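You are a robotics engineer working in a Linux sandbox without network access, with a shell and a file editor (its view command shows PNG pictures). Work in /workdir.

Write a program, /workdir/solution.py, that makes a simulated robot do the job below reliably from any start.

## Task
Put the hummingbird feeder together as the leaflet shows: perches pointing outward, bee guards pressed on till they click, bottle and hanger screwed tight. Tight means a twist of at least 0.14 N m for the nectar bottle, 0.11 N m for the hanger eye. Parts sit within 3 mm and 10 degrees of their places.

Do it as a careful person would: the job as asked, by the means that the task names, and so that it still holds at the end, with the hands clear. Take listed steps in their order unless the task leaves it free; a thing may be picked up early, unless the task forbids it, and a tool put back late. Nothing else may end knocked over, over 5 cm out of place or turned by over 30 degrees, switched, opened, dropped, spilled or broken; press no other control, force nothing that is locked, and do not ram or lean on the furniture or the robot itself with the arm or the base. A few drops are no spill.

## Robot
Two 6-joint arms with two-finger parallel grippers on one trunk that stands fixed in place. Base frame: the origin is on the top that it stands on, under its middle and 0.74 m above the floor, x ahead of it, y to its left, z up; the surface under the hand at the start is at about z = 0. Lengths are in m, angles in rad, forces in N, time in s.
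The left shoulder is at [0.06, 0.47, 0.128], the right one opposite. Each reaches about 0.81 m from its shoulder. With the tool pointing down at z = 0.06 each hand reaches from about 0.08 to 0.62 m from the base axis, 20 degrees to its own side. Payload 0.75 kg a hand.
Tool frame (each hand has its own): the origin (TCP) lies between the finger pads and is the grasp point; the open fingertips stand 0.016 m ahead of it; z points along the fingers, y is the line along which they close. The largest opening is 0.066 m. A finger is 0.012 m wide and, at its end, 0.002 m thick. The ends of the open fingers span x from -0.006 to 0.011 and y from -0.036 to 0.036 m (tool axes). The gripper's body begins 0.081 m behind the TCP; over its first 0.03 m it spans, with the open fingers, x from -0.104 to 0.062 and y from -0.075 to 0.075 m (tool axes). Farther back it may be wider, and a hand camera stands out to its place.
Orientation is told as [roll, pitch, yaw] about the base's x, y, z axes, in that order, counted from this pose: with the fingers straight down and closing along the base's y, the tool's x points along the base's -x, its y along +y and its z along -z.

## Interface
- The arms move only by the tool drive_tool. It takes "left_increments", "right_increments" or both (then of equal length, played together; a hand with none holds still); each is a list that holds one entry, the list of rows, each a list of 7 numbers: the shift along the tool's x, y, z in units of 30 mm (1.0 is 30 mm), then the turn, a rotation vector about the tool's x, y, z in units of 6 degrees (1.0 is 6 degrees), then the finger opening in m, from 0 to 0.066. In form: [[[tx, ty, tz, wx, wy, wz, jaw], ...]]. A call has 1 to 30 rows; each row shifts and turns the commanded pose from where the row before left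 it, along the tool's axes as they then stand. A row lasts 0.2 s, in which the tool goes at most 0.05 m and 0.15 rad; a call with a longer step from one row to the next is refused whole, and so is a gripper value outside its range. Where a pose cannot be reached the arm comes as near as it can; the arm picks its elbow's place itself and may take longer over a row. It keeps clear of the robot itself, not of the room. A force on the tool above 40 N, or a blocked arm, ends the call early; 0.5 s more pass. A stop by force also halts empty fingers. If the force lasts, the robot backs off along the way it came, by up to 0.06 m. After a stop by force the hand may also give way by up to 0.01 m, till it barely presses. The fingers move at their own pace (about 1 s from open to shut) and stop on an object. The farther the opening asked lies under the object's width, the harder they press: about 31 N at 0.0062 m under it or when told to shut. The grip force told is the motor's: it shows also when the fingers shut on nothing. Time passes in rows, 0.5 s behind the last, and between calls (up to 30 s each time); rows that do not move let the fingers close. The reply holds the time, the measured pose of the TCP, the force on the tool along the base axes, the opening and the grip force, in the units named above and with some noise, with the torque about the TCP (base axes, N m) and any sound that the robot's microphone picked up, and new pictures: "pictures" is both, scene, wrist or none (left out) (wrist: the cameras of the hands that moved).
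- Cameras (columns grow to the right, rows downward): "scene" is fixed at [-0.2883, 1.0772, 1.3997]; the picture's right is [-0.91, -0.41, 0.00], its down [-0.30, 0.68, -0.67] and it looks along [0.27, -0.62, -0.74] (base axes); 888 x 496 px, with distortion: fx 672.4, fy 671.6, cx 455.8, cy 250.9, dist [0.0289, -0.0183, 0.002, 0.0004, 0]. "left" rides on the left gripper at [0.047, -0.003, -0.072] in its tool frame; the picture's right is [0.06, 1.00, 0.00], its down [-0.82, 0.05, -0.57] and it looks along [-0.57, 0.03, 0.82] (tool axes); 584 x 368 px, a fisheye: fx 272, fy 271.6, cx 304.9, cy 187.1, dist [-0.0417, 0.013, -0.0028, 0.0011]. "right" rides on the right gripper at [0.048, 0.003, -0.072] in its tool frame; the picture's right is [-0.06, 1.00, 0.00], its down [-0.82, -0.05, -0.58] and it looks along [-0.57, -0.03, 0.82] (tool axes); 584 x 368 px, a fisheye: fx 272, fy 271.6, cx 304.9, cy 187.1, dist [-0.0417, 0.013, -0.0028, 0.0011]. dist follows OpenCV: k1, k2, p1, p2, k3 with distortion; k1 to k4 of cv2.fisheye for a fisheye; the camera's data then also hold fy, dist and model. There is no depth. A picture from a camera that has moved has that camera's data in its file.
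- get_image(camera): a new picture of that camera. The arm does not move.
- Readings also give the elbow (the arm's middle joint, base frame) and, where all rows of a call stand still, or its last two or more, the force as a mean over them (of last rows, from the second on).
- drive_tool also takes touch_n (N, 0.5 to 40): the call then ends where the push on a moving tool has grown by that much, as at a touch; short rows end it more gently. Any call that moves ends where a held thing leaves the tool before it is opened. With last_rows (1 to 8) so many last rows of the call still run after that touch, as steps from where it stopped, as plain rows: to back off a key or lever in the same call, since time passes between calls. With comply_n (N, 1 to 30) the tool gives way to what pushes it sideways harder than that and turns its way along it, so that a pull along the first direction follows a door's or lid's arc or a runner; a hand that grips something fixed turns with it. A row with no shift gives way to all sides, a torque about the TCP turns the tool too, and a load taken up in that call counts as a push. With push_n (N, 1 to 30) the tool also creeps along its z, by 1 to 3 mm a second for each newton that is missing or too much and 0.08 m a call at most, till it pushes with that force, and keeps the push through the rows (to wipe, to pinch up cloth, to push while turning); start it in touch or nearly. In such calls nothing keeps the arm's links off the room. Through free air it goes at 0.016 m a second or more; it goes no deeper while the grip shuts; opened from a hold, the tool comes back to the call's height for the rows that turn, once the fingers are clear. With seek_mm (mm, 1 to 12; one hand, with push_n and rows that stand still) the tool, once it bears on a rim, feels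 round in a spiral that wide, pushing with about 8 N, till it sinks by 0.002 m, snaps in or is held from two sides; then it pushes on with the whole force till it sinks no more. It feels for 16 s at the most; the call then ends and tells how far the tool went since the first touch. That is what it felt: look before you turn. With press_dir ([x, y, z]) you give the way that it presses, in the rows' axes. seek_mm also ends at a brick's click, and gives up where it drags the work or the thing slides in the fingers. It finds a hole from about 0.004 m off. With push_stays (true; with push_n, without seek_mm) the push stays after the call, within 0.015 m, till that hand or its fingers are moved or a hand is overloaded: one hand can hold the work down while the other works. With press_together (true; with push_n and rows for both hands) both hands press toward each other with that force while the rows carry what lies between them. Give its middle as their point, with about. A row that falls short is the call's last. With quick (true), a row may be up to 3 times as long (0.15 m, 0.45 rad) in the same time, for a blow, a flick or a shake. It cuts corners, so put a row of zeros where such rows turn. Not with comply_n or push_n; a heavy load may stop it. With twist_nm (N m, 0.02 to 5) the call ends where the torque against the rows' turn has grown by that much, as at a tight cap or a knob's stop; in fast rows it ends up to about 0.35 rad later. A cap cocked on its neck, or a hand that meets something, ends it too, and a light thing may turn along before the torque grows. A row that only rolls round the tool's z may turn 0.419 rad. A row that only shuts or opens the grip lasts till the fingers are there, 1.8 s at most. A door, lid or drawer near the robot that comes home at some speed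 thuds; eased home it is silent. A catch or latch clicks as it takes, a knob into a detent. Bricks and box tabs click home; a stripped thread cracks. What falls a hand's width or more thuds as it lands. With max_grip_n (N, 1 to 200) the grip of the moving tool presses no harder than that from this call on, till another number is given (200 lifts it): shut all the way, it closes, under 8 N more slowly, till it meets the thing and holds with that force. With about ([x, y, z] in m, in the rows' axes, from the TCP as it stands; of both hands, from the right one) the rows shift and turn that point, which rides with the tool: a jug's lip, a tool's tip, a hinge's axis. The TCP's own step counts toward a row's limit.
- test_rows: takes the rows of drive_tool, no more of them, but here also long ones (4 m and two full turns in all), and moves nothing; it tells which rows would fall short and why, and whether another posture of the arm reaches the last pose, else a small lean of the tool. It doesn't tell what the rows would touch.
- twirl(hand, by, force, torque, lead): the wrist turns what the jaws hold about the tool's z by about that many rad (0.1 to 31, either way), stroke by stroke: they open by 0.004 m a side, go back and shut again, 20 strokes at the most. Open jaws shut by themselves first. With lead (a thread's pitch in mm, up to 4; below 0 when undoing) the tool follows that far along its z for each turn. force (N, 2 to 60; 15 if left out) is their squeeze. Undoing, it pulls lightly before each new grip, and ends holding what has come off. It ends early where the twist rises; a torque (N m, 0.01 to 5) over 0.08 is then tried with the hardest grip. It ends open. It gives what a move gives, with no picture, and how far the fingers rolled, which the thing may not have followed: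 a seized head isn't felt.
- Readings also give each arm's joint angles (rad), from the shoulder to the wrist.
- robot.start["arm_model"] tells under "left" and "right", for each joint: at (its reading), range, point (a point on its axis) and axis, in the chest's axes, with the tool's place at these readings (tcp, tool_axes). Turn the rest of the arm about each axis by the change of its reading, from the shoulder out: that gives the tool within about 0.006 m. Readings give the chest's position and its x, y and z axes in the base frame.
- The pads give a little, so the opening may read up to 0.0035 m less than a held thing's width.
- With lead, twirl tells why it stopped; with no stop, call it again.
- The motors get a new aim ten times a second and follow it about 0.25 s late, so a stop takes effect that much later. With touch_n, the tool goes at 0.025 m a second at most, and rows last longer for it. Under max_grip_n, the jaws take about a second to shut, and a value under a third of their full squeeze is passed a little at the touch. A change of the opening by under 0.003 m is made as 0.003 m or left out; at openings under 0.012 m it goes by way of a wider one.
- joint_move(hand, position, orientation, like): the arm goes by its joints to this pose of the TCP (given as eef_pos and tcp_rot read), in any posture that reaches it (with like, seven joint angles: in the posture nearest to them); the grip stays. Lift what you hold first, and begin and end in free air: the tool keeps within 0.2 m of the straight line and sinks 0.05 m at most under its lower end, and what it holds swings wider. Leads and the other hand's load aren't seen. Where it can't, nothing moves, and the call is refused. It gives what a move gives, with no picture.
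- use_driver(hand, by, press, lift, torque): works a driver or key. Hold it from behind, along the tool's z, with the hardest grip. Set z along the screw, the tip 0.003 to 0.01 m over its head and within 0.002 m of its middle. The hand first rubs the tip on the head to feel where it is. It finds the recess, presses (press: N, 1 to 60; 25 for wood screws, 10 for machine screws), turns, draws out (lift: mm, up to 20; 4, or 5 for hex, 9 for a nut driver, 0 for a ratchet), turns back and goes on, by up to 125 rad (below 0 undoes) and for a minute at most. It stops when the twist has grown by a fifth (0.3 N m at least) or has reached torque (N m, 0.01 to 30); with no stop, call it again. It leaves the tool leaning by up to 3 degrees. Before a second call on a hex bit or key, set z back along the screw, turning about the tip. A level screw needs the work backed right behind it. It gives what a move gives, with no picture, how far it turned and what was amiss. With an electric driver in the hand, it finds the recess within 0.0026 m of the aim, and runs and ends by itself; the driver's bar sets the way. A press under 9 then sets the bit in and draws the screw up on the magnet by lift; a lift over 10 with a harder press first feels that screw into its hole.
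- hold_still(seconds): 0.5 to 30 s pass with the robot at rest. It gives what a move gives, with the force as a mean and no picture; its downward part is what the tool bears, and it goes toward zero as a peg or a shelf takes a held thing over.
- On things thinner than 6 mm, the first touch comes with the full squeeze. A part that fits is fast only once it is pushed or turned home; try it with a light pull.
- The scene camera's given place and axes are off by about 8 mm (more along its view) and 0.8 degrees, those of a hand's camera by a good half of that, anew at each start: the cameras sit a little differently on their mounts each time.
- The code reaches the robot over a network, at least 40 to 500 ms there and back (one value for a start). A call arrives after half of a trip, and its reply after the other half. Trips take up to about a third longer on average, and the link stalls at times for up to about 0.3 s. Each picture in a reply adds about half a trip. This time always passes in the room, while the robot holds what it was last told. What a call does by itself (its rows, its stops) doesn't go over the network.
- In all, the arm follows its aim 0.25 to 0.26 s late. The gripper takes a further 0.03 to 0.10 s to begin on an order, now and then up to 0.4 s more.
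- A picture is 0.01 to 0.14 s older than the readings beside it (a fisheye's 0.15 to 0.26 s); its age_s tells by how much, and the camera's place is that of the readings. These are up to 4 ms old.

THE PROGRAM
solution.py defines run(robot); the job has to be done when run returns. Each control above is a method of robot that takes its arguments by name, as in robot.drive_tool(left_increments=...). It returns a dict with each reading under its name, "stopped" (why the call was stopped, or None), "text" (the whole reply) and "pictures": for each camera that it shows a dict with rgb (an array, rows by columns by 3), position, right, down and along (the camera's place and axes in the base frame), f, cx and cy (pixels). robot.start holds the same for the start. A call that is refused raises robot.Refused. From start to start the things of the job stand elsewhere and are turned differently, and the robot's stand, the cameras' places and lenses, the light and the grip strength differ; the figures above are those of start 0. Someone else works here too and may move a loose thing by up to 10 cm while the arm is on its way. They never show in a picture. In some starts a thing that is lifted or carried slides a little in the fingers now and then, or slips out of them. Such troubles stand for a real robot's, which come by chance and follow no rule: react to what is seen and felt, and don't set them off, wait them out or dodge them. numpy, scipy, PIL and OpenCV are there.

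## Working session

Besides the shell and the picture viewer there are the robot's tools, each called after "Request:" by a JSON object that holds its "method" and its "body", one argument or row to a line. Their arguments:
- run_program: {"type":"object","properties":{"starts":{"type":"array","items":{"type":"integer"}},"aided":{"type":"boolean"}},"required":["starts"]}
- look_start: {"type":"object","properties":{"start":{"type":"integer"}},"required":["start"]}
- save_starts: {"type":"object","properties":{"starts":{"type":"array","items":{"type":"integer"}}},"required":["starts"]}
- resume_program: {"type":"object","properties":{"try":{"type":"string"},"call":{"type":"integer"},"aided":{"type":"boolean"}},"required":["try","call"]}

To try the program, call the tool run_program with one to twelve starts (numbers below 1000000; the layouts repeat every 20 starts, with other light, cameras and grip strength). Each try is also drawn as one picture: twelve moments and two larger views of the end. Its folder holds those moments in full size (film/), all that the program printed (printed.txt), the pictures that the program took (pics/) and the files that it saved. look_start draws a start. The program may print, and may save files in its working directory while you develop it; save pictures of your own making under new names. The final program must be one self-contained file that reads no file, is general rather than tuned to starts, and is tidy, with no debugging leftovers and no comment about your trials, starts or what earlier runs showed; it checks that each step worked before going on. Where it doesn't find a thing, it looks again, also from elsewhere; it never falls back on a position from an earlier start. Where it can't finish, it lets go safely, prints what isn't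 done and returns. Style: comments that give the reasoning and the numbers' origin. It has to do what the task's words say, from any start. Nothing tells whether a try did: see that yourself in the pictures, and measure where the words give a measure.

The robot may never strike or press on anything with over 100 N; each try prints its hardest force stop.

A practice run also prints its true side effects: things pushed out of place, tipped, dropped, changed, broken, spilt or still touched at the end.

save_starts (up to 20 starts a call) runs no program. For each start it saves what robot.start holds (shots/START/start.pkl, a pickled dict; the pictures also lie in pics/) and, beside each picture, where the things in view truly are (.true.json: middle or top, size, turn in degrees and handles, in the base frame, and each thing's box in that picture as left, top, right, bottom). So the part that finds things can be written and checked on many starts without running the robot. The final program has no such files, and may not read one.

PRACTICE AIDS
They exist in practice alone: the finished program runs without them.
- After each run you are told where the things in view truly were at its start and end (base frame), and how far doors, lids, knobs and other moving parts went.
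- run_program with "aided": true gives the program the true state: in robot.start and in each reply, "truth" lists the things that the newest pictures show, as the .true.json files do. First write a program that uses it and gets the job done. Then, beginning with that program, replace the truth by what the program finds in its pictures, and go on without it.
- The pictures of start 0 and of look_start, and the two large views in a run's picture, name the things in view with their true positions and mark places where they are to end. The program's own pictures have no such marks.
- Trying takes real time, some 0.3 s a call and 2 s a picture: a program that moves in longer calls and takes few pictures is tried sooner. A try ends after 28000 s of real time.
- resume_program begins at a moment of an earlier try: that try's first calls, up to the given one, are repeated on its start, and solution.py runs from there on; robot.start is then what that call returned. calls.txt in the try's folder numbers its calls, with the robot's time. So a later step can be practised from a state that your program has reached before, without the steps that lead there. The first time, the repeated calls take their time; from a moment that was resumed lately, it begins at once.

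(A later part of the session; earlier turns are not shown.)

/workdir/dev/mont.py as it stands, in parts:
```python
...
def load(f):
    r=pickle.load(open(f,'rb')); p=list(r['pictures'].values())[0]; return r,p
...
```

```bash
cd /workdir; cp solution.py dev/sol_029.py; cat > dev/endstate.py <<'E'
import pickle,glob,sys,numpy as np
for r in sorted(glob.glob('/workdir/runs/%s*'%sys.argv[1])):
    f=sorted(glob.glob(r+'/[st][0-9]*.pkl'),key=lambda p:int(''.join(c for c in p.split('/')[-1].split('_')[0] if c.isdigit())))[-1]
    D=pickle.load(open(f,'rb')); rep=max(D['replies'],key=lambda r:r['time_s']); T=rep.get('truth',[])
    b=[t for t in T if 'basin' in t['name']]
    if not b: print(r[-7:],'-'); continue
    b=b[0]; out=[]
    for t in T:
        if 'perch' in t['name']:
            out.append('r%.0f z%.0f y%+.0f t%.0f'%(np.hypot(*(np.array(t['centre'])-b['centre'])[:2])*1e3,t['centre'][2]*1e3,(t['yaw']-b['yaw']+45)%90-45,t['tilt']))
    print(r[-7:],' | '.join(out),' others tilt',max(t['tilt'] for t in T if 'perch' not in t['name']))
E
python3 dev/endstate.py 029; python3 dev/endstate.py 026;  awk '/STEP inspect/,0' runs/029_start48/log.txt | cut -c1-150 | grep -v "^search" | head -50
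```

```text
start45 r92 z11 y+0 t7 | r93 z11 y+0 t7 | r92 z11 y+0 t7 | r92 z11 y+0 t7  others tilt 0
start46 r91 z11 y+0 t7 | r92 z11 y+0 t7 | r92 z11 y+0 t7 | r92 z11 y+0 t7  others tilt 0
start48 r92 z11 y-4 t3 | r92 z11 y-6 t2 | r92 z11 y-2 t5 | r92 z11 y-5 t2  others tilt 0
start49 r92 z11 y+0 t7 | r92 z11 y+0 t7 | r92 z11 y+0 t7 | r93 z13 y+0 t11  others tilt 0
start55 r92 z11 y+0 t7 | r92 z11 y+0 t7 | r92 z11 y+0 t7 | r92 z11 y+0 t7  others tilt 0
start56 r92 z11 y+0 t7 | r92 z11 y+0 t7 | r92 z11 y+0 t7 | r92 z11 y+0 t7  others tilt 0
start57 r92 z11 y+0 t7 | r92 z11 y+1 t7 | r92 z11 y+0 t7 | r93 z11 y+1 t7  others tilt 0
start59 r92 z11 y+0 t7 | r92 z11 y+0 t7 | r92 z11 y+0 t7 | r92 z11 y+0 t7  others tilt 0
start62 r91 z11 y+0 t7 | r92 z11 y+0 t7 | r92 z11 y+0 t7 | r92 z11 y+0 t7  others tilt 0
start67 r92 z11 y+0 t7 | r91 z11 y+0 t7 | r92 z11 y+0 t7 | r91 z11 y+0 t7  others tilt 0
start70 r92 z11 y+0 t7 | r92 z11 y+0 t7 | r92 z11 y+0 t7 | r92 z11 y+0 t7  others tilt 0
start73 r92 z11 y-1 t7 | r92 z11 y-1 t7 | r91 z11 y-1 t7 | r91 z11 y+0 t7  others tilt 0
start40 r91 z11 y+0 t7 | r92 z11 y+0 t7 | r93 z11 y+0 t7 | r92 z11 y+0 t7  others tilt 0
start41 r92 z11 y+0 t7 | r92 z11 y+0 t7 | r92 z11 y+0 t7 | r92 z11 y+0 t7  others tilt 0
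start42 r240 z7 y+10 t0 | r160 z7 y+35 t0 | r332 z7 y+25 t0  others tilt 100
start43 r110 z7 y-45 t0 | r93 z11 y+0 t7 | r92 z11 y+0 t7 | r92 z11 y+0 t7  others tilt 0
start44 r91 z11 y+0 t7 | r93 z11 y+0 t7 | r92 z11 y+0 t7 | r91 z11 y+0 t7  others tilt 0
start47 r260 z7 y-18 t0 | r454 z7 y-14 t0 | r252 z7 y+8 t0 | r239 z7 y+32 t0  others tilt 100
start50 r442 z7 y+5 t0 | r218 z7 y-13 t0 | r455 z7 y-38 t0 | r333 z7 y+15 t0  others tilt 100
start52 r92 z11 y+0 t7 | r91 z11 y+0 t7 | r91 z11 y+0 t7 | r92 z11 y+0 t7  others tilt 0
start53 r92 z11 y+0 t7 | r92 z12 y+0 t9 | r92 z11 y+0 t7 | r92 z11 y+0 t7  others tilt 100
start58 r92 z11 y+0 t7 | r92 z11 y+0 t7 | r92 z11 y+0 t7 | r92 z11 y+0 t7  others tilt 0
STEP inspect 1848.7
review right True [201.766  -5.202   2.37 ] 149
  seated perch share 0.15 0.07 n 7 [ 0.178 -0.163  0.335] [-0.3 -1.6  0.3] 150
  doubt perch 2 colouring 0.06
  seated perch share 0.16 0.07 n 6 [-0.633 -0.562 -0.528] [1.6 0.2 3.1] 151
  doubt perch 2 colouring 0.00
  seated perch share 0.10 0.00 n 6 [ 0.473 -0.079  0.177] [-0.1 -0.5  0.9] 152
  doubt perch 2 colouring 0.00
  seated perch share 0.15 0.07 n 7 [ 0.178 -0.163  0.335] [-0.3 -1.6  0.3] 153
  seated perch share 0.10 0.00 n 6 [ 0.473 -0.079  0.177] [-0.1 -0.5  0.9] 154
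  seated perch share 0.16 0.07 n 6 [-0.633 -0.562 -0.528] [1.6 0.2 3.1] 155
review left True [201.446  -5.42   -0.13 ] 156
  seated perch share 0.87 0.81 n 46 [ 0.333 -0.771 -1.168] [ 0.3  1.5 -6.6] 157
  seated perch share 0.00 0.00 n 0 [ 0.  0. -0.] [-0. -0. -0.] 158
  seated perch share 0.94 0.88 n 59 [ 0.114 -0.893  0.342] [ 1.3  1.8 -4.7] 159
  see basin share 0.89 0.80 n 99 tries 1 z -1.2 tilt [ 2. -2.] d [ 0.2 -0.  -1.1] 160
  seated perch share 0.75 0.81 n 77 [-0.012 -1.36   0.036] [-1.1 -1.8 -7.3] 161
  seated perch share 0.86 0.82 n 60 [ 0.664 -1.223 -0.945] [-0.8  0.9 -7.5] 162
  seated perch share 0.00 0.00 n 0 [ 0. -0. -0.] [ 0. -0. -0.] 163
SAVED s809_inspect 1873.3
STEP refit_perch 1873.3
  see hanger eye share 0.83 0.61 n 58 tries 3 z 186.3 tilt [6. 4.] d [0.  1.6 1.1] 164
  see hanger eye share 0.83 0.70 n 78 tries 1 z 186.2 tilt [ 5. -1.] d [-0.2 -0.2 -0.1] 165
  regrip 0.0055 32.9 [ 1.558  0.062 32.433]
   JUMP call 817 1899.9 feeder perch [0.288, 0.011, 0.011] 7.0 4 -> [0.284, 0.015, 0.011] 11.0 2
   JUMP call 817 1899.9 feeder perch [0.107, -0.022, 0.011] -176.0 1 -> [0.106, -0.033, 0.011] -170.0 1
   JUMP call 817 1899.9 feeder flower [0.189, 0.039, 0.033] 89.0 0 -> [0.183, 0.035, 0.033] -145.0 0
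   JUMP call 817 1899.9 feeder perch [0.213, -0.097, 0.011] -87.0 1 -> [0.22, -0.098, 0.011] -77.0 4
   JUMP call 817 1899.9 feeder flower [0.152, -0.014, 0.033] -60.0 0 -> [0.151, -0.021, 0.033] -155.0 0
   JUMP call 817 1899.9 feeder perch [0.181, 0.084, 0.011] 95.0 2 -> [0.171, 0.08, 0.011] 100.0 2
   JUMP call 817 1899.9 bee guard [0.189, 0.039, 0.041] 119.0 0 -> [0.182, 0.035, 0.041] 105.0 0
   JUMP call 817 1899.9 bee guard [0.152, -0.015, 0.041] -170.0 0 -> [0.151, -0.022, 0.041] 3.0 0
   JUMP call 818 1903.0 feeder perch [0.171, 0.08, 0.011] 100.0 2 -> [0.162, 0.077, 0.011] 103.0 2
   JUMP call 818 1903.0 feeder perch [0.106, -0.033, 0.011] -170.0 1 -> [0.105, -0.041, 0.012] -162.0 5
   JUMP call 818 1903.0 feeder flower [0.183, 0.035, 0.033] -145.0 0 -> [0.177, 0.033, 0.033] 119.0 0
   JUMP call 818 1903.0 feeder perch [0.284, 0.015, 0.011] 11.0 2 -> [0.279, 0.019, 0.011] 14.0 2
   JUMP call 818 1903.0 bee guard [0.151, -0.022, 0.041] 3.0 0 -> [0.148, -0.026, 0.041] -74.0 0
   JUMP call 818 1903.0 bee guard [0.182, 0.035, 0.041] 105.0 0 -> [0.176, 0.033, 0.041] -84.0 0
   JUMP call 819 1906.2 feeder perch [0.279, 0.019, 0.011] 14.0 2 -> [0.279, 0.029, 0.012] 17.0 1
   JUMP call 819 1906.2 feeder flower [0.207, -0.054, 0.034] -82.0 0 -> [0.211, -0.048, 0.034] 43.0 0
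   JUMP call 819 1906.2 feeder flower [0.235, 0.005, 0.033] 129.0 0 -> [0.236, 0.012, 0.034] 33.0 0
   JUMP call 819 1906.2 feeder perch [0.222, -0.097, 0.012] -75.0 2 -> [0.229, -0.091, 0.012] -72.0 2
   JUMP call 819 1906.2 bee guard [0.207, -0.054, 0.041] -52.0 0 -> [0.212, -0.048, 0.041] -67.0 0
   JUMP call 819 1906.2 bee guard [0.235, 0.005, 0.041] 19.0 0 -> [0.236, 0.012, 0.041] -170.0 0
review right True [197.874  -4.912   1.36 ] 166
  seated perch share 0.92 0.85 n 44 [-0.237 -0.736 -0.392] [ 2.9  3.4 -3.3] 167
  seated perch share 0.94 0.79 n 48 [-0.08  -0.67  -0.301] [ 1.1  3.  -4.5] 168
  seated perch share 0.67 0.76 n 33 [-0.231  0.521 -0.654] [ 0.5  4.5 -1.4] 169
  seated perch share 0.92 0.79 n 45 [-0.118 -1.    -0.317] [-1.2  1.3 -5.7] 170
TROUBLE a perch is not to be found 2123.8
```

```bash
cd /workdir && for s in 48 49 55 56 45 67; do echo "== $s"; grep -B7 "TROUBLE the right arm cannot\|TROUBLE the nectar" runs/029_start$s/log.txt | cut -c1-170; done
```

```text
== 48
  tight at [ 0.     0.    32.278]
SAVED s532_tighten_bottle 1254.0
STEP add_moat 1254.0
hover ant moat right cost 0.2 q [ 1.32  0.03  2.08 -0.    1.03 -0.25] True 111
  at grip share 0.82 off [-0.109  0.174 -0.415] lag [ 0.625 -0.039 -0.301] z 0.2 112
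  grip 0.0526 28.9
  held bare stays 0.83 -> 0.83 share 0.79 0.89 n 120   d [-0.1 -0.3  0. ] [ 0.1 -0.2 -0.1] TRUE d [-7. -0. -0.] tilt 0/0 113
TROUBLE the right arm cannot reach there 1276.6
== 49
  tight at [ 0.   0.  32.2]
SAVED s627_tighten_bottle 1418.5
STEP add_moat 1418.5
hover ant moat right cost 0.2 q [ 1.33  0.01  2.1   0.    1.03 -0.23] True 131
  at grip share 0.93 off [0.502 0.821 0.143] lag [0.624 0.624 0.113] z -0.9 132
  grip 0.0516 32.6
  held bare stays 0.78 -> 0.92 share 0.92 0.90 n 141   d [ 0.4  0.2 -0.1] [-0.1  0.1 -0.2] TRUE d [3. 1. 0.] tilt 0/0 133
TROUBLE the right arm cannot reach there 1438.1
== 55
  tight at [ 0.     0.    32.418]
SAVED s600_tighten_bottle 1367.3
STEP add_moat 1367.3
hover ant moat right cost 0.2 q [ 0.54  0.24  1.79  0.    1.11 -0.77] True 125
  at grip share 1.00 off [ 0.045 -0.021 -0.137] lag [-0.197  0.458  0.04 ] z 0.1 126
  grip 0.0517 27.8
  held bare stays 0.73 -> 1.00 share 1.00 0.84 n 178   d [-0.1 -0.2  0.5] [-0.1  0.   0.2] TRUE d [ 4.  1. -0.] tilt 0/1 127
TROUBLE the right arm cannot reach there 1398.8
== 56
  tight at [ 0.     0.    31.945]
SAVED s612_tighten_bottle 1310.7
STEP add_moat 1310.7
hover ant moat right cost 0.2 q [ 0.43  0.35  1.61 -0.    1.18 -0.62] True 131
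  at grip share 0.96 off [0.613 0.347 0.03 ] lag [-0.018  0.509  0.243] z 2.7 132
  grip 0.0525 27.3
  held bare stays 0.27 -> 0.89 share 0.90 0.80 n 145   d [-0.6 -0.4 -0.4] [ 0.  -0.1 -0.2] TRUE d [ 5.  3. -3.] tilt 0/0 133
TROUBLE the right arm cannot reach there 1327.5
== 45
  tight at [ 0.     0.    32.763]
SAVED s564_tighten_bottle 1265.1
STEP add_moat 1265.1
hover ant moat right cost 1.0 q [ 0.76  0.79  0.91  0.01  1.1  -0.03] True 132
  at grip share 0.73 off [0.471 0.064 0.934] lag [-0.295  0.353  1.289] z 0.9 133
  grip 0.0532 27.0
  held bare stays 0.70 -> 0.74 share 0.65 0.85 n 110   d [ 0.  -0.2 -0.1] [-0.1 -0.1 -0.3] TRUE d [-3.  1. -1.] tilt 1/0 134
TROUBLE the nectar bottle is not to be seen 1297.0
== 67
    roll 0.45 z 165.3 tq 0.10 fz 18 w 56.2 (197 -13 116 101) (197 -13 23 -47)
    roll 1.08 z 164.7 tq 0.09 fz 18 w 56.2 (197 -13 116 65) (197 -13 23 -47)
    roll 1.71 z 164.1 tq 0.11 fz 18 w 56.2 (197 -13 116 29) (197 -13 23 -47)
    roll 2.34 z 163.6 tq 0.08 fz 17 w 56.2 (197 -13 115 -7) (197 -13 23 -47)
    roll 2.80 z 163.6 tq 0.10 fz 19 w 56.2 (197 -13 115 -33) (197 -13 23 -47)
  reached 0.00
  see nectar bottle share 0.10 0.37 n 26 tries 8 z 35.0 tilt [-0.  4.] d [-1.6 -0.9  2.8] 120
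TROUBLE the nectar bottle is not where it was 1380.8
```

```bash
cd /workdir && cat > dev/perches.py <<'E'
import pickle,glob,sys,numpy as np
for r in sorted(glob.glob('/workdir/runs/%s*'%sys.argv[1])):
  print(r[-11:])
  for f in sorted(glob.glob(r+'/[st][0-9]*.pkl'),key=lambda p:int(''.join(c for c in p.split('/')[-1].split('_')[0] if c.isdigit()))):
    D=pickle.load(open(f,'rb')); rep=max(D['replies'],key=lambda r:r['time_s']); T=rep.get('truth',[])
    b=[t for t in T if 'basin' in t['name']]
    if not b: continue
    b=b[0]; out=[]
    for t in T:
        if 'perch' in t['name'] and t['centre'][2]>.009:
            out.append('%+4.0f: z%.0f y%+.0f t%.0f'%(t['yaw'],t['centre'][2]*1e3,(t['yaw']-b['yaw']+45)%90-45,t['tilt']))
    if out: print('  %-24s'%f.split('/')[-1][:-4],' | '.join(out))
E
python3 dev/perches.py 029_start49; python3 dev/perches.py 026_start53; python3 dev/perches.py 029_start48;  python3 dev/perches.py 026_start43; python3 dev/perches.py 02 | grep -o "z1[0-9] y... *t[0-9]*\|z1[0-9] y.. t[0-9]*" | sort | uniq -c | sort -rn | head -20
```

```text
029_start49
  s471_add_perch           +134: z11 y+0 t7
  s496_add_perch           -136: z11 y+0 t7 | +134: z11 y+0 t7
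  s514_add_perch           -136: z11 y+0 t7 |  +44: z11 y+0 t7 | +134: z11 y+0 t7
  s532_add_perch           -136: z11 y+0 t7 |  +44: z11 y+0 t7 |  -46: z11 y+0 t7 | +134: z11 y+0 t7
  s566_add_bottle          -141: z11 y-4 t2 |  +43: z11 y+0 t7 |  -47: z11 y+0 t7 | +133: z11 y+0 t7
  s627_tighten_bottle      -158: z11 y+0 t6 |  +22: z11 y+0 t7 |  -68: z11 y+0 t7 | +112: z11 y+0 t7
  t635                     -158: z11 y+0 t6 |  +22: z11 y+0 t7 |  -68: z11 y+0 t7 | +112: z11 y+0 t7
  s667_add_moat            -158: z11 y+0 t6 |  +22: z11 y+0 t7 |  -68: z11 y+0 t7 | +112: z11 y+0 t7
  s734_add_eye             -159: z11 y+0 t7 |  +21: z11 y+0 t7 |  -69: z11 y+0 t7 | +111: z11 y+0 t7
  s925_tighten_eye         -166: z11 y+0 t7 |  +14: z11 y+0 t7 |  -76: z11 y+0 t7 | +104: z13 y+0 t11
  s939_inspect             -166: z11 y+0 t7 |  +14: z11 y+0 t7 |  -76: z11 y+0 t7 | +104: z13 y+0 t11
026_start53
  s442_add_perch           +135: z11 y+0 t7
  t444                     +135: z11 y+0 t7
  s479_add_perch            +45: z11 y+0 t7 | +135: z11 y+0 t7
  s511_add_perch           -135: z11 y+0 t7 | +135: z11 y+0 t7
  t514                     -135: z11 y+0 t7 | +135: z11 y+0 t7
  s559_add_perch            -45: z11 y+0 t7 |  +45: z11 y+0 t7 | -135: z11 y+0 t7 | +135: z11 y+0 t7
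  s588_add_bottle           -40: z11 y+5 t2 |  +44: z13 y-1 t11 | -139: z11 y-4 t4 | +135: z11 y+0 t6
  s650_tighten_bottle       -67: z11 y+2 t5 |  +21: z12 y+0 t10 | -159: z11 y+0 t7 | +111: z11 y+0 t7
  t703                      -69: z11 y+0 t7 |  +21: z12 y+0 t9 | -159: z11 y+0 t7 | +111: z11 y+0 t7
  t727                      -69: z11 y+0 t7 |  +21: z12 y+0 t9 | -159: z11 y+0 t7 | +111: z11 y+0 t7
029_start48
  s377_add_perch            +44: z11 y+0 t7
  s400_add_perch           +134: z11 y+0 t7 |  +44: z11 y+0 t7
  s418_add_perch           +134: z11 y+0 t7 |  +44: z11 y+0 t7 | -136: z11 y+0 t7
  s445_add_perch           +134: z11 y+0 t7 |  -45: z11 y+1 t6 |  +44: z11 y+0 t7 | -136: z11 y+0 t7
  s472_add_bottle          +136: z11 y+1 t6 |  -45: z11 y+0 t7 |  +45: z11 y+0 t7 | -134: z11 y+1 t6
  s532_tighten_bottle      +113: z11 y+0 t7 |  -67: z11 y+0 t7 |  +23: z11 y+0 t7 | -157: z11 y+0 t7
  t541                     +113: z11 y+0 t7 |  -67: z11 y+0 t7 |  +23: z11 y+0 t7 | -157: z11 y+0 t7
  s569_add_moat            +113: z11 y+0 t7 |  -67: z11 y+0 t7 |  +23: z11 y+0 t7 | -157: z11 y+0 t7
  s615_add_eye             +113: z11 y+0 t7 |  -67: z11 y+0 t7 |  +23: z11 y+0 t7 | -157: z11 y+0 t7
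  s801_tighten_eye          +93: z11 y-7 t1 |  -87: z12 y-7 t0 |   +5: z11 y-5 t2 | -177: z11 y-7 t1
  s809_inspect              +93: z11 y-7 t1 |  -87: z12 y-7 t0 |   +5: z11 y-5 t2 | -177: z11 y-7 t1
  t904                     -161: z11 y-4 t3 |  +17: z11 y-6 t2 | +111: z11 y-2 t5 |  -72: z11 y-5 t2
026_start43
  s451_add_perch            +46: z11 y+0 t7
  s480_add_perch           +136: z11 y+0 t7 |  +46: z11 y+0 t7
  s499_add_perch           +136: z11 y+0 t7 |  +46: z11 y+0 t7 | -134: z11 y+0 t7
  s518_add_perch           +136: z11 y+0 t7 |  +46: z11 y+0 t7 | -134: z11 y+0 t7 |  -44: z11 y+0 t5
  s545_add_bottle          +134: z11 y-1 t6 |  +47: z11 y+2 t5 | -140: z11 y-5 t2 |  -45: z11 y+0 t7
  s605_tighten_bottle      +112: z11 y+0 t7 |  +22: z11 y+0 t7 | -158: z11 y+0 t7 |  -68: z11 y+0 t7
  s627_add_moat            +112: z11 y+0 t7 |  +22: z11 y+0 t7 | -158: z11 y+0 t7 |  -68: z11 y+0 t7
  s678_add_eye             +110: z11 y+0 t7 |  +20: z11 y+0 t7 | -160: z11 y+0 t7 |  -70: z11 y+0 t7
  s865_tighten_eye           -6: z11 y+0 t7 | +174: z11 y+0 t7 |  -96: z11 y+0 t7
  s871_inspect               -6: z11 y+0 t7 | +174: z11 y+0 t7 |  -96: z11 y+0 t7
    868 z11 y+0 t7
     15 z11 y+1 t6
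     12 z11 y-1 t6
     10 z11 y-1 t7
      9 z11 y+1 t7
      9 z11 y+0 t6
      8 z11 y+2 t5
      7 z11 y-4 t3
      6 z11 y+3 t4
      5 z11 y-5 t2
      4 z12 y+0 t9
      4 z11 y-7 t1
      4 z11 y-3 t4
      3 z11 y-2 t5
      3 z11 y+4 t4
      3 z11 y+3 t5
      3 z11 y+0 t5
      2 z13 y+0 t11
      2 z12 y-7 t0
      2 z11 y-6 t2
```

```bash
cd /workdir && awk '/STEP tighten_eye/,/STEP inspect/' runs/029_start49/log.txt | cut -c1-130 | sed 's/    roll //; s/share.*tries//' | grep -v "reached 0.00"
```

```text
STEP tighten_eye 1666.1
  see hanger eye  8 z 189.8 tilt [ 4. -1.] d [ 0.4 -0.  -0.7] 161
  regrip 0.0058 33.4 [-0.591  0.904 33.922]
0.28 z 223.5 tq 0.08 fz 14 w 5.8 (207 -7 213 57) (207 -7 23 -159)
0.91 z 222.9 tq 0.10 fz 15 w 5.8 (207 -7 213 21) (207 -7 23 -159)
1.54 z 223.6 tq 0.10 fz 12 w 5.8 (207 -7 213 -15) (207 -7 23 -159)
2.17 z 223.0 tq 0.10 fz 18 w 5.8 (207 -7 212 -51) (207 -7 23 -159)
2.80 z 222.3 tq 0.09 fz 11 w 5.8 (207 -7 212 -87) (207 -7 23 -159)
  see hanger eye  1 z 189.4 tilt [-0.  2.] d [-0.7  0.9  0.4] 162
  regrip 0.0058 33.0 [ 0.147 -1.87  33.609]
0.29 z 223.4 tq 0.12 fz 5 w 5.8 (205 -7 212 -123) (205 -7 23 -159)
0.92 z 223.0 tq 0.14 fz 9 w 5.8 (205 -7 212 -159) (205 -7 23 -159)
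1.55 z 223.0 tq 0.11 fz 5 w 5.8 (205 -7 212 165) (205 -7 23 -159)
2.18 z 222.4 tq 0.13 fz 7 w 5.8 (206 -6 212 128) (205 -7 23 -159)
2.80 z 223.0 tq 0.10 fz 7 w 5.8 (206 -6 212 93) (206 -6 23 -159)
  see hanger eye  8 z 188.6 tilt [4. 8.] d [ 0.8  1.8 -0.8] 163
  regrip 0.0055 32.9 [ 0.76  -0.633 34.432]
0.31 z 221.9 tq 0.12 fz 15 w 5.5 (204 -7 212 56) (204 -6 23 -159)
0.94 z 222.3 tq 0.15 fz 8 w 5.5 (204 -7 212 20) (204 -6 23 -159)
1.57 z 222.3 tq 0.10 fz 8 w 5.5 (204 -6 212 -16) (204 -6 23 -159)
2.20 z 222.5 tq 0.12 fz 9 w 5.5 (204 -6 211 -52) (204 -6 23 -159)
2.80 z 222.5 tq 0.10 fz 11 w 5.5 (204 -6 211 -87) (204 -6 23 -159)
  see hanger eye  8 z 188.7 tilt [-4.  4.] d [0.  1.7 0.6] 164
  regrip 0.0055 32.7 [ 1.261 -1.427 33.657]
0.30 z 221.8 tq 0.10 fz 13 w 5.5 (203 -7 211 -123) (203 -7 23 -159)
0.93 z 221.9 tq 0.09 fz 7 w 5.5 (203 -7 211 -160) (203 -7 23 -159)
1.56 z 221.9 tq 0.13 fz 9 w 5.5 (203 -7 211 164) (203 -7 23 -159)
2.19 z 221.3 tq 0.11 fz 12 w 5.5 (203 -6 211 128) (203 -7 23 -159)
2.80 z 221.3 tq 0.12 fz 7 w 5.5 (203 -6 211 94) (203 -6 23 -159)
  see hanger eye  8 z 188.5 tilt [ 5. -6.] d [ 0.5  1.8 -0.1] 165
  regrip 0.0058 33.4 [ 0.486 -0.786 33.58 ]
0.31 z 221.5 tq 0.09 fz 8 w 5.8 (202 -6 211 57) (202 -6 23 -160)
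0.94 z 221.0 tq 0.11 fz 7 w 5.8 (202 -6 211 20) (202 -6 23 -160)
1.57 z 221.0 tq 0.09 fz 12 w 5.8 (202 -6 211 -16) (202 -6 23 -160)
2.20 z 221.3 tq 0.10 fz 9 w 5.8 (202 -6 210 -52) (202 -6 23 -160)
2.80 z 220.4 tq 0.10 fz 7 w 5.8 (202 -6 210 -86) (202 -6 23 -160)
  see hanger eye  1 z 187.1 tilt [-1. -1.] d [ 0.4  1.5 -0.7] 166
  regrip 0.0058 33.1 [ 0.327 -1.58  34.336]
0.29 z 220.8 tq 0.08 fz 7 w 5.8 (201 -5 210 -123) (201 -5 23 -160)
0.92 z 220.8 tq 0.06 fz 4 w 5.8 (201 -6 210 -159) (201 -5 23 -160)
1.55 z 220.4 tq 0.11 fz 6 w 5.8 (201 -5 210 165) (201 -5 23 -160)
2.18 z 220.2 tq 0.09 fz 10 w 5.8 (201 -5 210 129) (202 -5 23 -160)
2.80 z 220.1 tq 0.15 fz 13 w 5.8 (202 -5 210 93) (202 -5 23 -160)
  see hanger eye  8 z 186.7 tilt [ 3. -2.] d [ 1.5  1.  -2.9] 167
  regrip 0.0058 33.2 [ 1.06  -0.391 33.399]
0.31 z 220.4 tq 0.10 fz 12 w 5.8 (202 -6 210 56) (202 -6 23 -161)
0.94 z 220.6 tq 0.10 fz 16 w 5.8 (202 -6 210 20) (202 -6 23 -161)
1.57 z 219.6 tq 0.12 fz 12 w 5.8 (202 -6 210 -17) (202 -6 23 -161)
2.20 z 220.4 tq 0.09 fz 16 w 5.8 (202 -6 210 -53) (202 -6 23 -161)
2.80 z 219.4 tq 0.13 fz 13 w 5.8 (203 -6 209 -87) (202 -6 23 -161)
  see hanger eye  1 z 186.2 tilt [-1.  0.] d [-0.   0.9 -0.5] 168
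  regrip 0.0058 32.8 [-0.469 -2.116 33.221]
0.31 z 219.2 tq 0.09 fz 5 w 5.8 (200 -6 209 -123) (200 -6 23 -161)
0.94 z 219.2 tq 0.13 fz 6 w 5.8 (201 -6 209 -159) (200 -6 23 -161)
1.57 z 219.8 tq 0.11 fz 9 w 5.8 (201 -6 209 164) (200 -6 23 -161)
2.20 z 219.2 tq 0.11 fz 10 w 5.8 (201 -6 209 129) (200 -6 23 -161)
2.80 z 219.5 tq 0.08 fz 14 w 5.8 (201 -6 209 94) (200 -6 23 -161)
  see hanger eye  1 z 186.2 tilt [ 3. -0.] d [ 1.8  1.7 -0. ] 169
  regrip 0.0058 33.1 [ 1.295 -0.471 33.596]
0.29 z 219.2 tq 0.12 fz 17 w 5.8 (201 -7 209 58) (201 -7 23 -161)
0.92 z 219.2 tq 0.09 fz 15 w 5.8 (201 -6 209 21) (201 -7 23 -161)
1.55 z 219.3 tq 0.12 fz 16 w 5.8 (201 -6 209 -15) (201 -7 23 -161)
2.18 z 219.3 tq 0.12 fz 14 w 5.8 (201 -6 209 -51) (201 -6 23 -161)
2.80 z 218.8 tq 0.10 fz 16 w 5.8 (201 -6 208 -86) (201 -6 23 -161)
  see hanger eye  8 z 185.2 tilt [0. 2.] d [-0.1  1.  -0.4] 170
  regrip 0.0056 32.7 [ 0.799 -1.036 34.085]
0.30 z 219.1 tq 0.08 fz 6 w 5.5 (200 -6 208 -122) (200 -6 23 -161)
0.93 z 219.1 tq 0.12 fz 13 w 5.5 (200 -6 208 -159) (200 -6 23 -161)
1.56 z 218.5 tq 0.08 fz 11 w 5.5 (200 -6 208 165) (200 -6 23 -161)
2.19 z 218.2 tq 0.09 fz 8 w 5.5 (200 -6 208 129) (200 -6 23 -161)
2.80 z 218.2 tq 0.13 fz 8 w 5.5 (200 -6 208 94) (200 -6 23 -161)
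  see hanger eye  6 z 185.3 tilt [ 0. -3.] d [0.1 1.8 0.5] 171
  regrip 0.0058 33.0 [-0.293 -0.965 33.941]
0.29 z 218.8 tq 0.10 fz 15 w 5.8 (200 -7 208 58) (200 -7 23 -162)
   JUMP call 918 2032.2 feeder perch [0.112, -0.036, 0.011] -162.0 7 -> [0.111, -0.029, 0.011] -164.0 7
   JUMP call 918 2032.2 feeder perch [0.171, 0.08, 0.013] 108.0 11 -> [0.175, 0.084, 0.013] 106.0 11
0.92 z 218.4 tq 0.37 fz 18 w 5.8 (200 -5 208 24) (200 -5 23 -164)
0.99 z 218.0 tq 0.38 fz 18 w 5.8 (200 -5 208 20) (200 -5 23 -164)
1.06 z 217.9 tq 0.51 fz 22 w 5.9 (200 -5 208 17) (200 -5 23 -164)
  reached 0.32
  see hanger eye  1 z 184.2 tilt [ 2. -2.] d [-0.2  1.2 -0.6] 172
  tight at [ 0.048  0.029 22.453]
SAVED s925_tighten_eye 2041.6
STEP inspect 2041.6
```

```bash
cd /workdir && for r in runs/026* runs/029*; do echo "$r SLID $(grep -c 'SLID' $r/log.txt) grip $(grep -h '  regrip' $r/log.txt | tail -1 | cut -d' ' -f5) blocked $(grep -c BLOCKED $r/log.txt) heard: $(grep -o 'heard: [a-z ,]*' $r/log.txt | sort | uniq -c | tr '\n' ' ' | tr -s ' ')"; done; awk '/STEP add_bottle/,/STEP tighten_bottle/' runs/026_start53/log.txt | cut -c1-170;  awk '/STEP add_bottle/,/STEP tighten_bottle/' runs/029_start49/log.txt | cut -c1-170
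```

```text
runs/026_start40 SLID 2 grip 27.4 blocked 1 heard:  4 heard: snap 
runs/026_start41 SLID 3 grip 32.7 blocked 0 heard:  4 heard: snap 
runs/026_start42 SLID 6 grip  blocked 0 heard: 
runs/026_start43 SLID 2 grip 32.7 blocked 0 heard:  4 heard: snap 
runs/026_start44 SLID 1 grip 32.8 blocked 0 heard:  4 heard: snap 
runs/026_start47 SLID 4 grip  blocked 0 heard:  4 heard: snap 
runs/026_start50 SLID 6 grip  blocked 0 heard: 
runs/026_start52 SLID 1 grip 33.4 blocked 0 heard:  4 heard: snap 
runs/026_start53 SLID 2 grip 28.5 blocked 5 heard:  4 heard: snap 
runs/026_start58 SLID 4 grip 33.1 blocked 0 heard:  4 heard: snap 
runs/029_start45 SLID 0 grip 29.0 blocked 0 heard:  4 heard: snap 
runs/029_start46 SLID 0 grip 28.0 blocked 0 heard:  4 heard: snap 
runs/029_start48 SLID 0 grip 32.9 blocked 0 heard:  4 heard: snap 
runs/029_start49 SLID 0 grip 33.0 blocked 0 heard:  4 heard: snap 
runs/029_start55 SLID 0 grip 28.1 blocked 0 heard:  4 heard: snap 
runs/029_start56 SLID 1 grip 32.3 blocked 1 heard:  4 heard: snap 
runs/029_start57 SLID 0 grip 32.9 blocked 0 heard:  4 heard: snap 
runs/029_start59 SLID 0 grip 29.3 blocked 0 heard:  4 heard: snap 
runs/029_start62 SLID 0 grip 33.1 blocked 0 heard:  4 heard: snap 
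runs/029_start67 SLID 3 grip 32.9 blocked 0 heard:  4 heard: snap 
runs/029_start70 SLID 0 grip 29.9 blocked 0 heard:  4 heard: snap 
runs/029_start73 SLID 2 grip 32.7 blocked 0 heard:  4 heard: snap 
STEP add_bottle 1242.2
  see basin share 0.93 0.80 n 185 tries 1 z 1.2 tilt [11.  3.] d [-0.1 -1.5  1.9] 130
hover nectar bottle right cost 5.0 q [ 0.25  0.67  1.23 -0.17  1.9  -0.27] True 131
  at grip share 0.84 off [0.7   0.651 0.352] lag [0.663 0.347 0.639] z -0.4 132
  grip 0.0543 27.1
  held bare stays 0.61 -> 0.91 share 0.82 0.90 n 188   d [0.1 0.6 0.1] [-0.2  0.3 -0.2] TRUE d [-5. -4.  1.] tilt 88/88 133
  held stays 0.88 TRUE d [-2. -0.  0.] tilt 1/1
  line up [ 2.847 -0.365 20.636]
  held stays 0.86 TRUE d [-2. -1.  1.] tilt 1/1
  line up [ 1.043  0.311 12.301]
  held stays 0.86 TRUE d [-1. -1.  0.] tilt 1/1
  line up [ 0.534  0.084 10.473]
  down [-0.363  1.214  0.404] [2.6, 0.7, 2.8]
  down [ 0.075  1.411 -1.237] [2.3, 1.2, 3.8]
SAVED s588_add_bottle 1304.1
STEP tighten_bottle 1304.1
STEP add_bottle 1212.6
  see basin share 0.91 0.74 n 158 tries 1 z -0.0 tilt [-11.   4.] d [-0.5 -2.3  1. ] 122
hover nectar bottle right cost 5.6 q [0.43 0.3  1.94 1.1  0.74 1.35] True 123
  at grip share 0.79 off [-0.168 -1.153  0.269] lag [0.761 0.788 1.937] z 1.3 124
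  grip 0.0544 30.7
  held bare stays 0.73 -> 0.81 share 0.78 0.86 n 179   d [-0.2  0.2  0.4] [0.2 0.6 0.1] TRUE d [-0.  3. -1.] tilt 89/90 125
  held stays 0.93 TRUE d [0. 2. 1.] tilt 1/1
  line up [ 0.154 -1.469 22.479]
  held stays 0.91 TRUE d [0. 3. 0.] tilt 1/1
  line up [-1.703 -0.213 11.036]
  held stays 0.90 TRUE d [1. 3. 1.] tilt 1/1
  line up [ 0.416  0.511 11.517]
  down [-0.119 -0.146 -0.051] [-0.7, -0.6, 2.0]
  down [-0.119 -0.146 -0.051] [-0.4, -0.1, 2.3]
SAVED s566_add_bottle 1294.2
STEP tighten_bottle 1294.2
```

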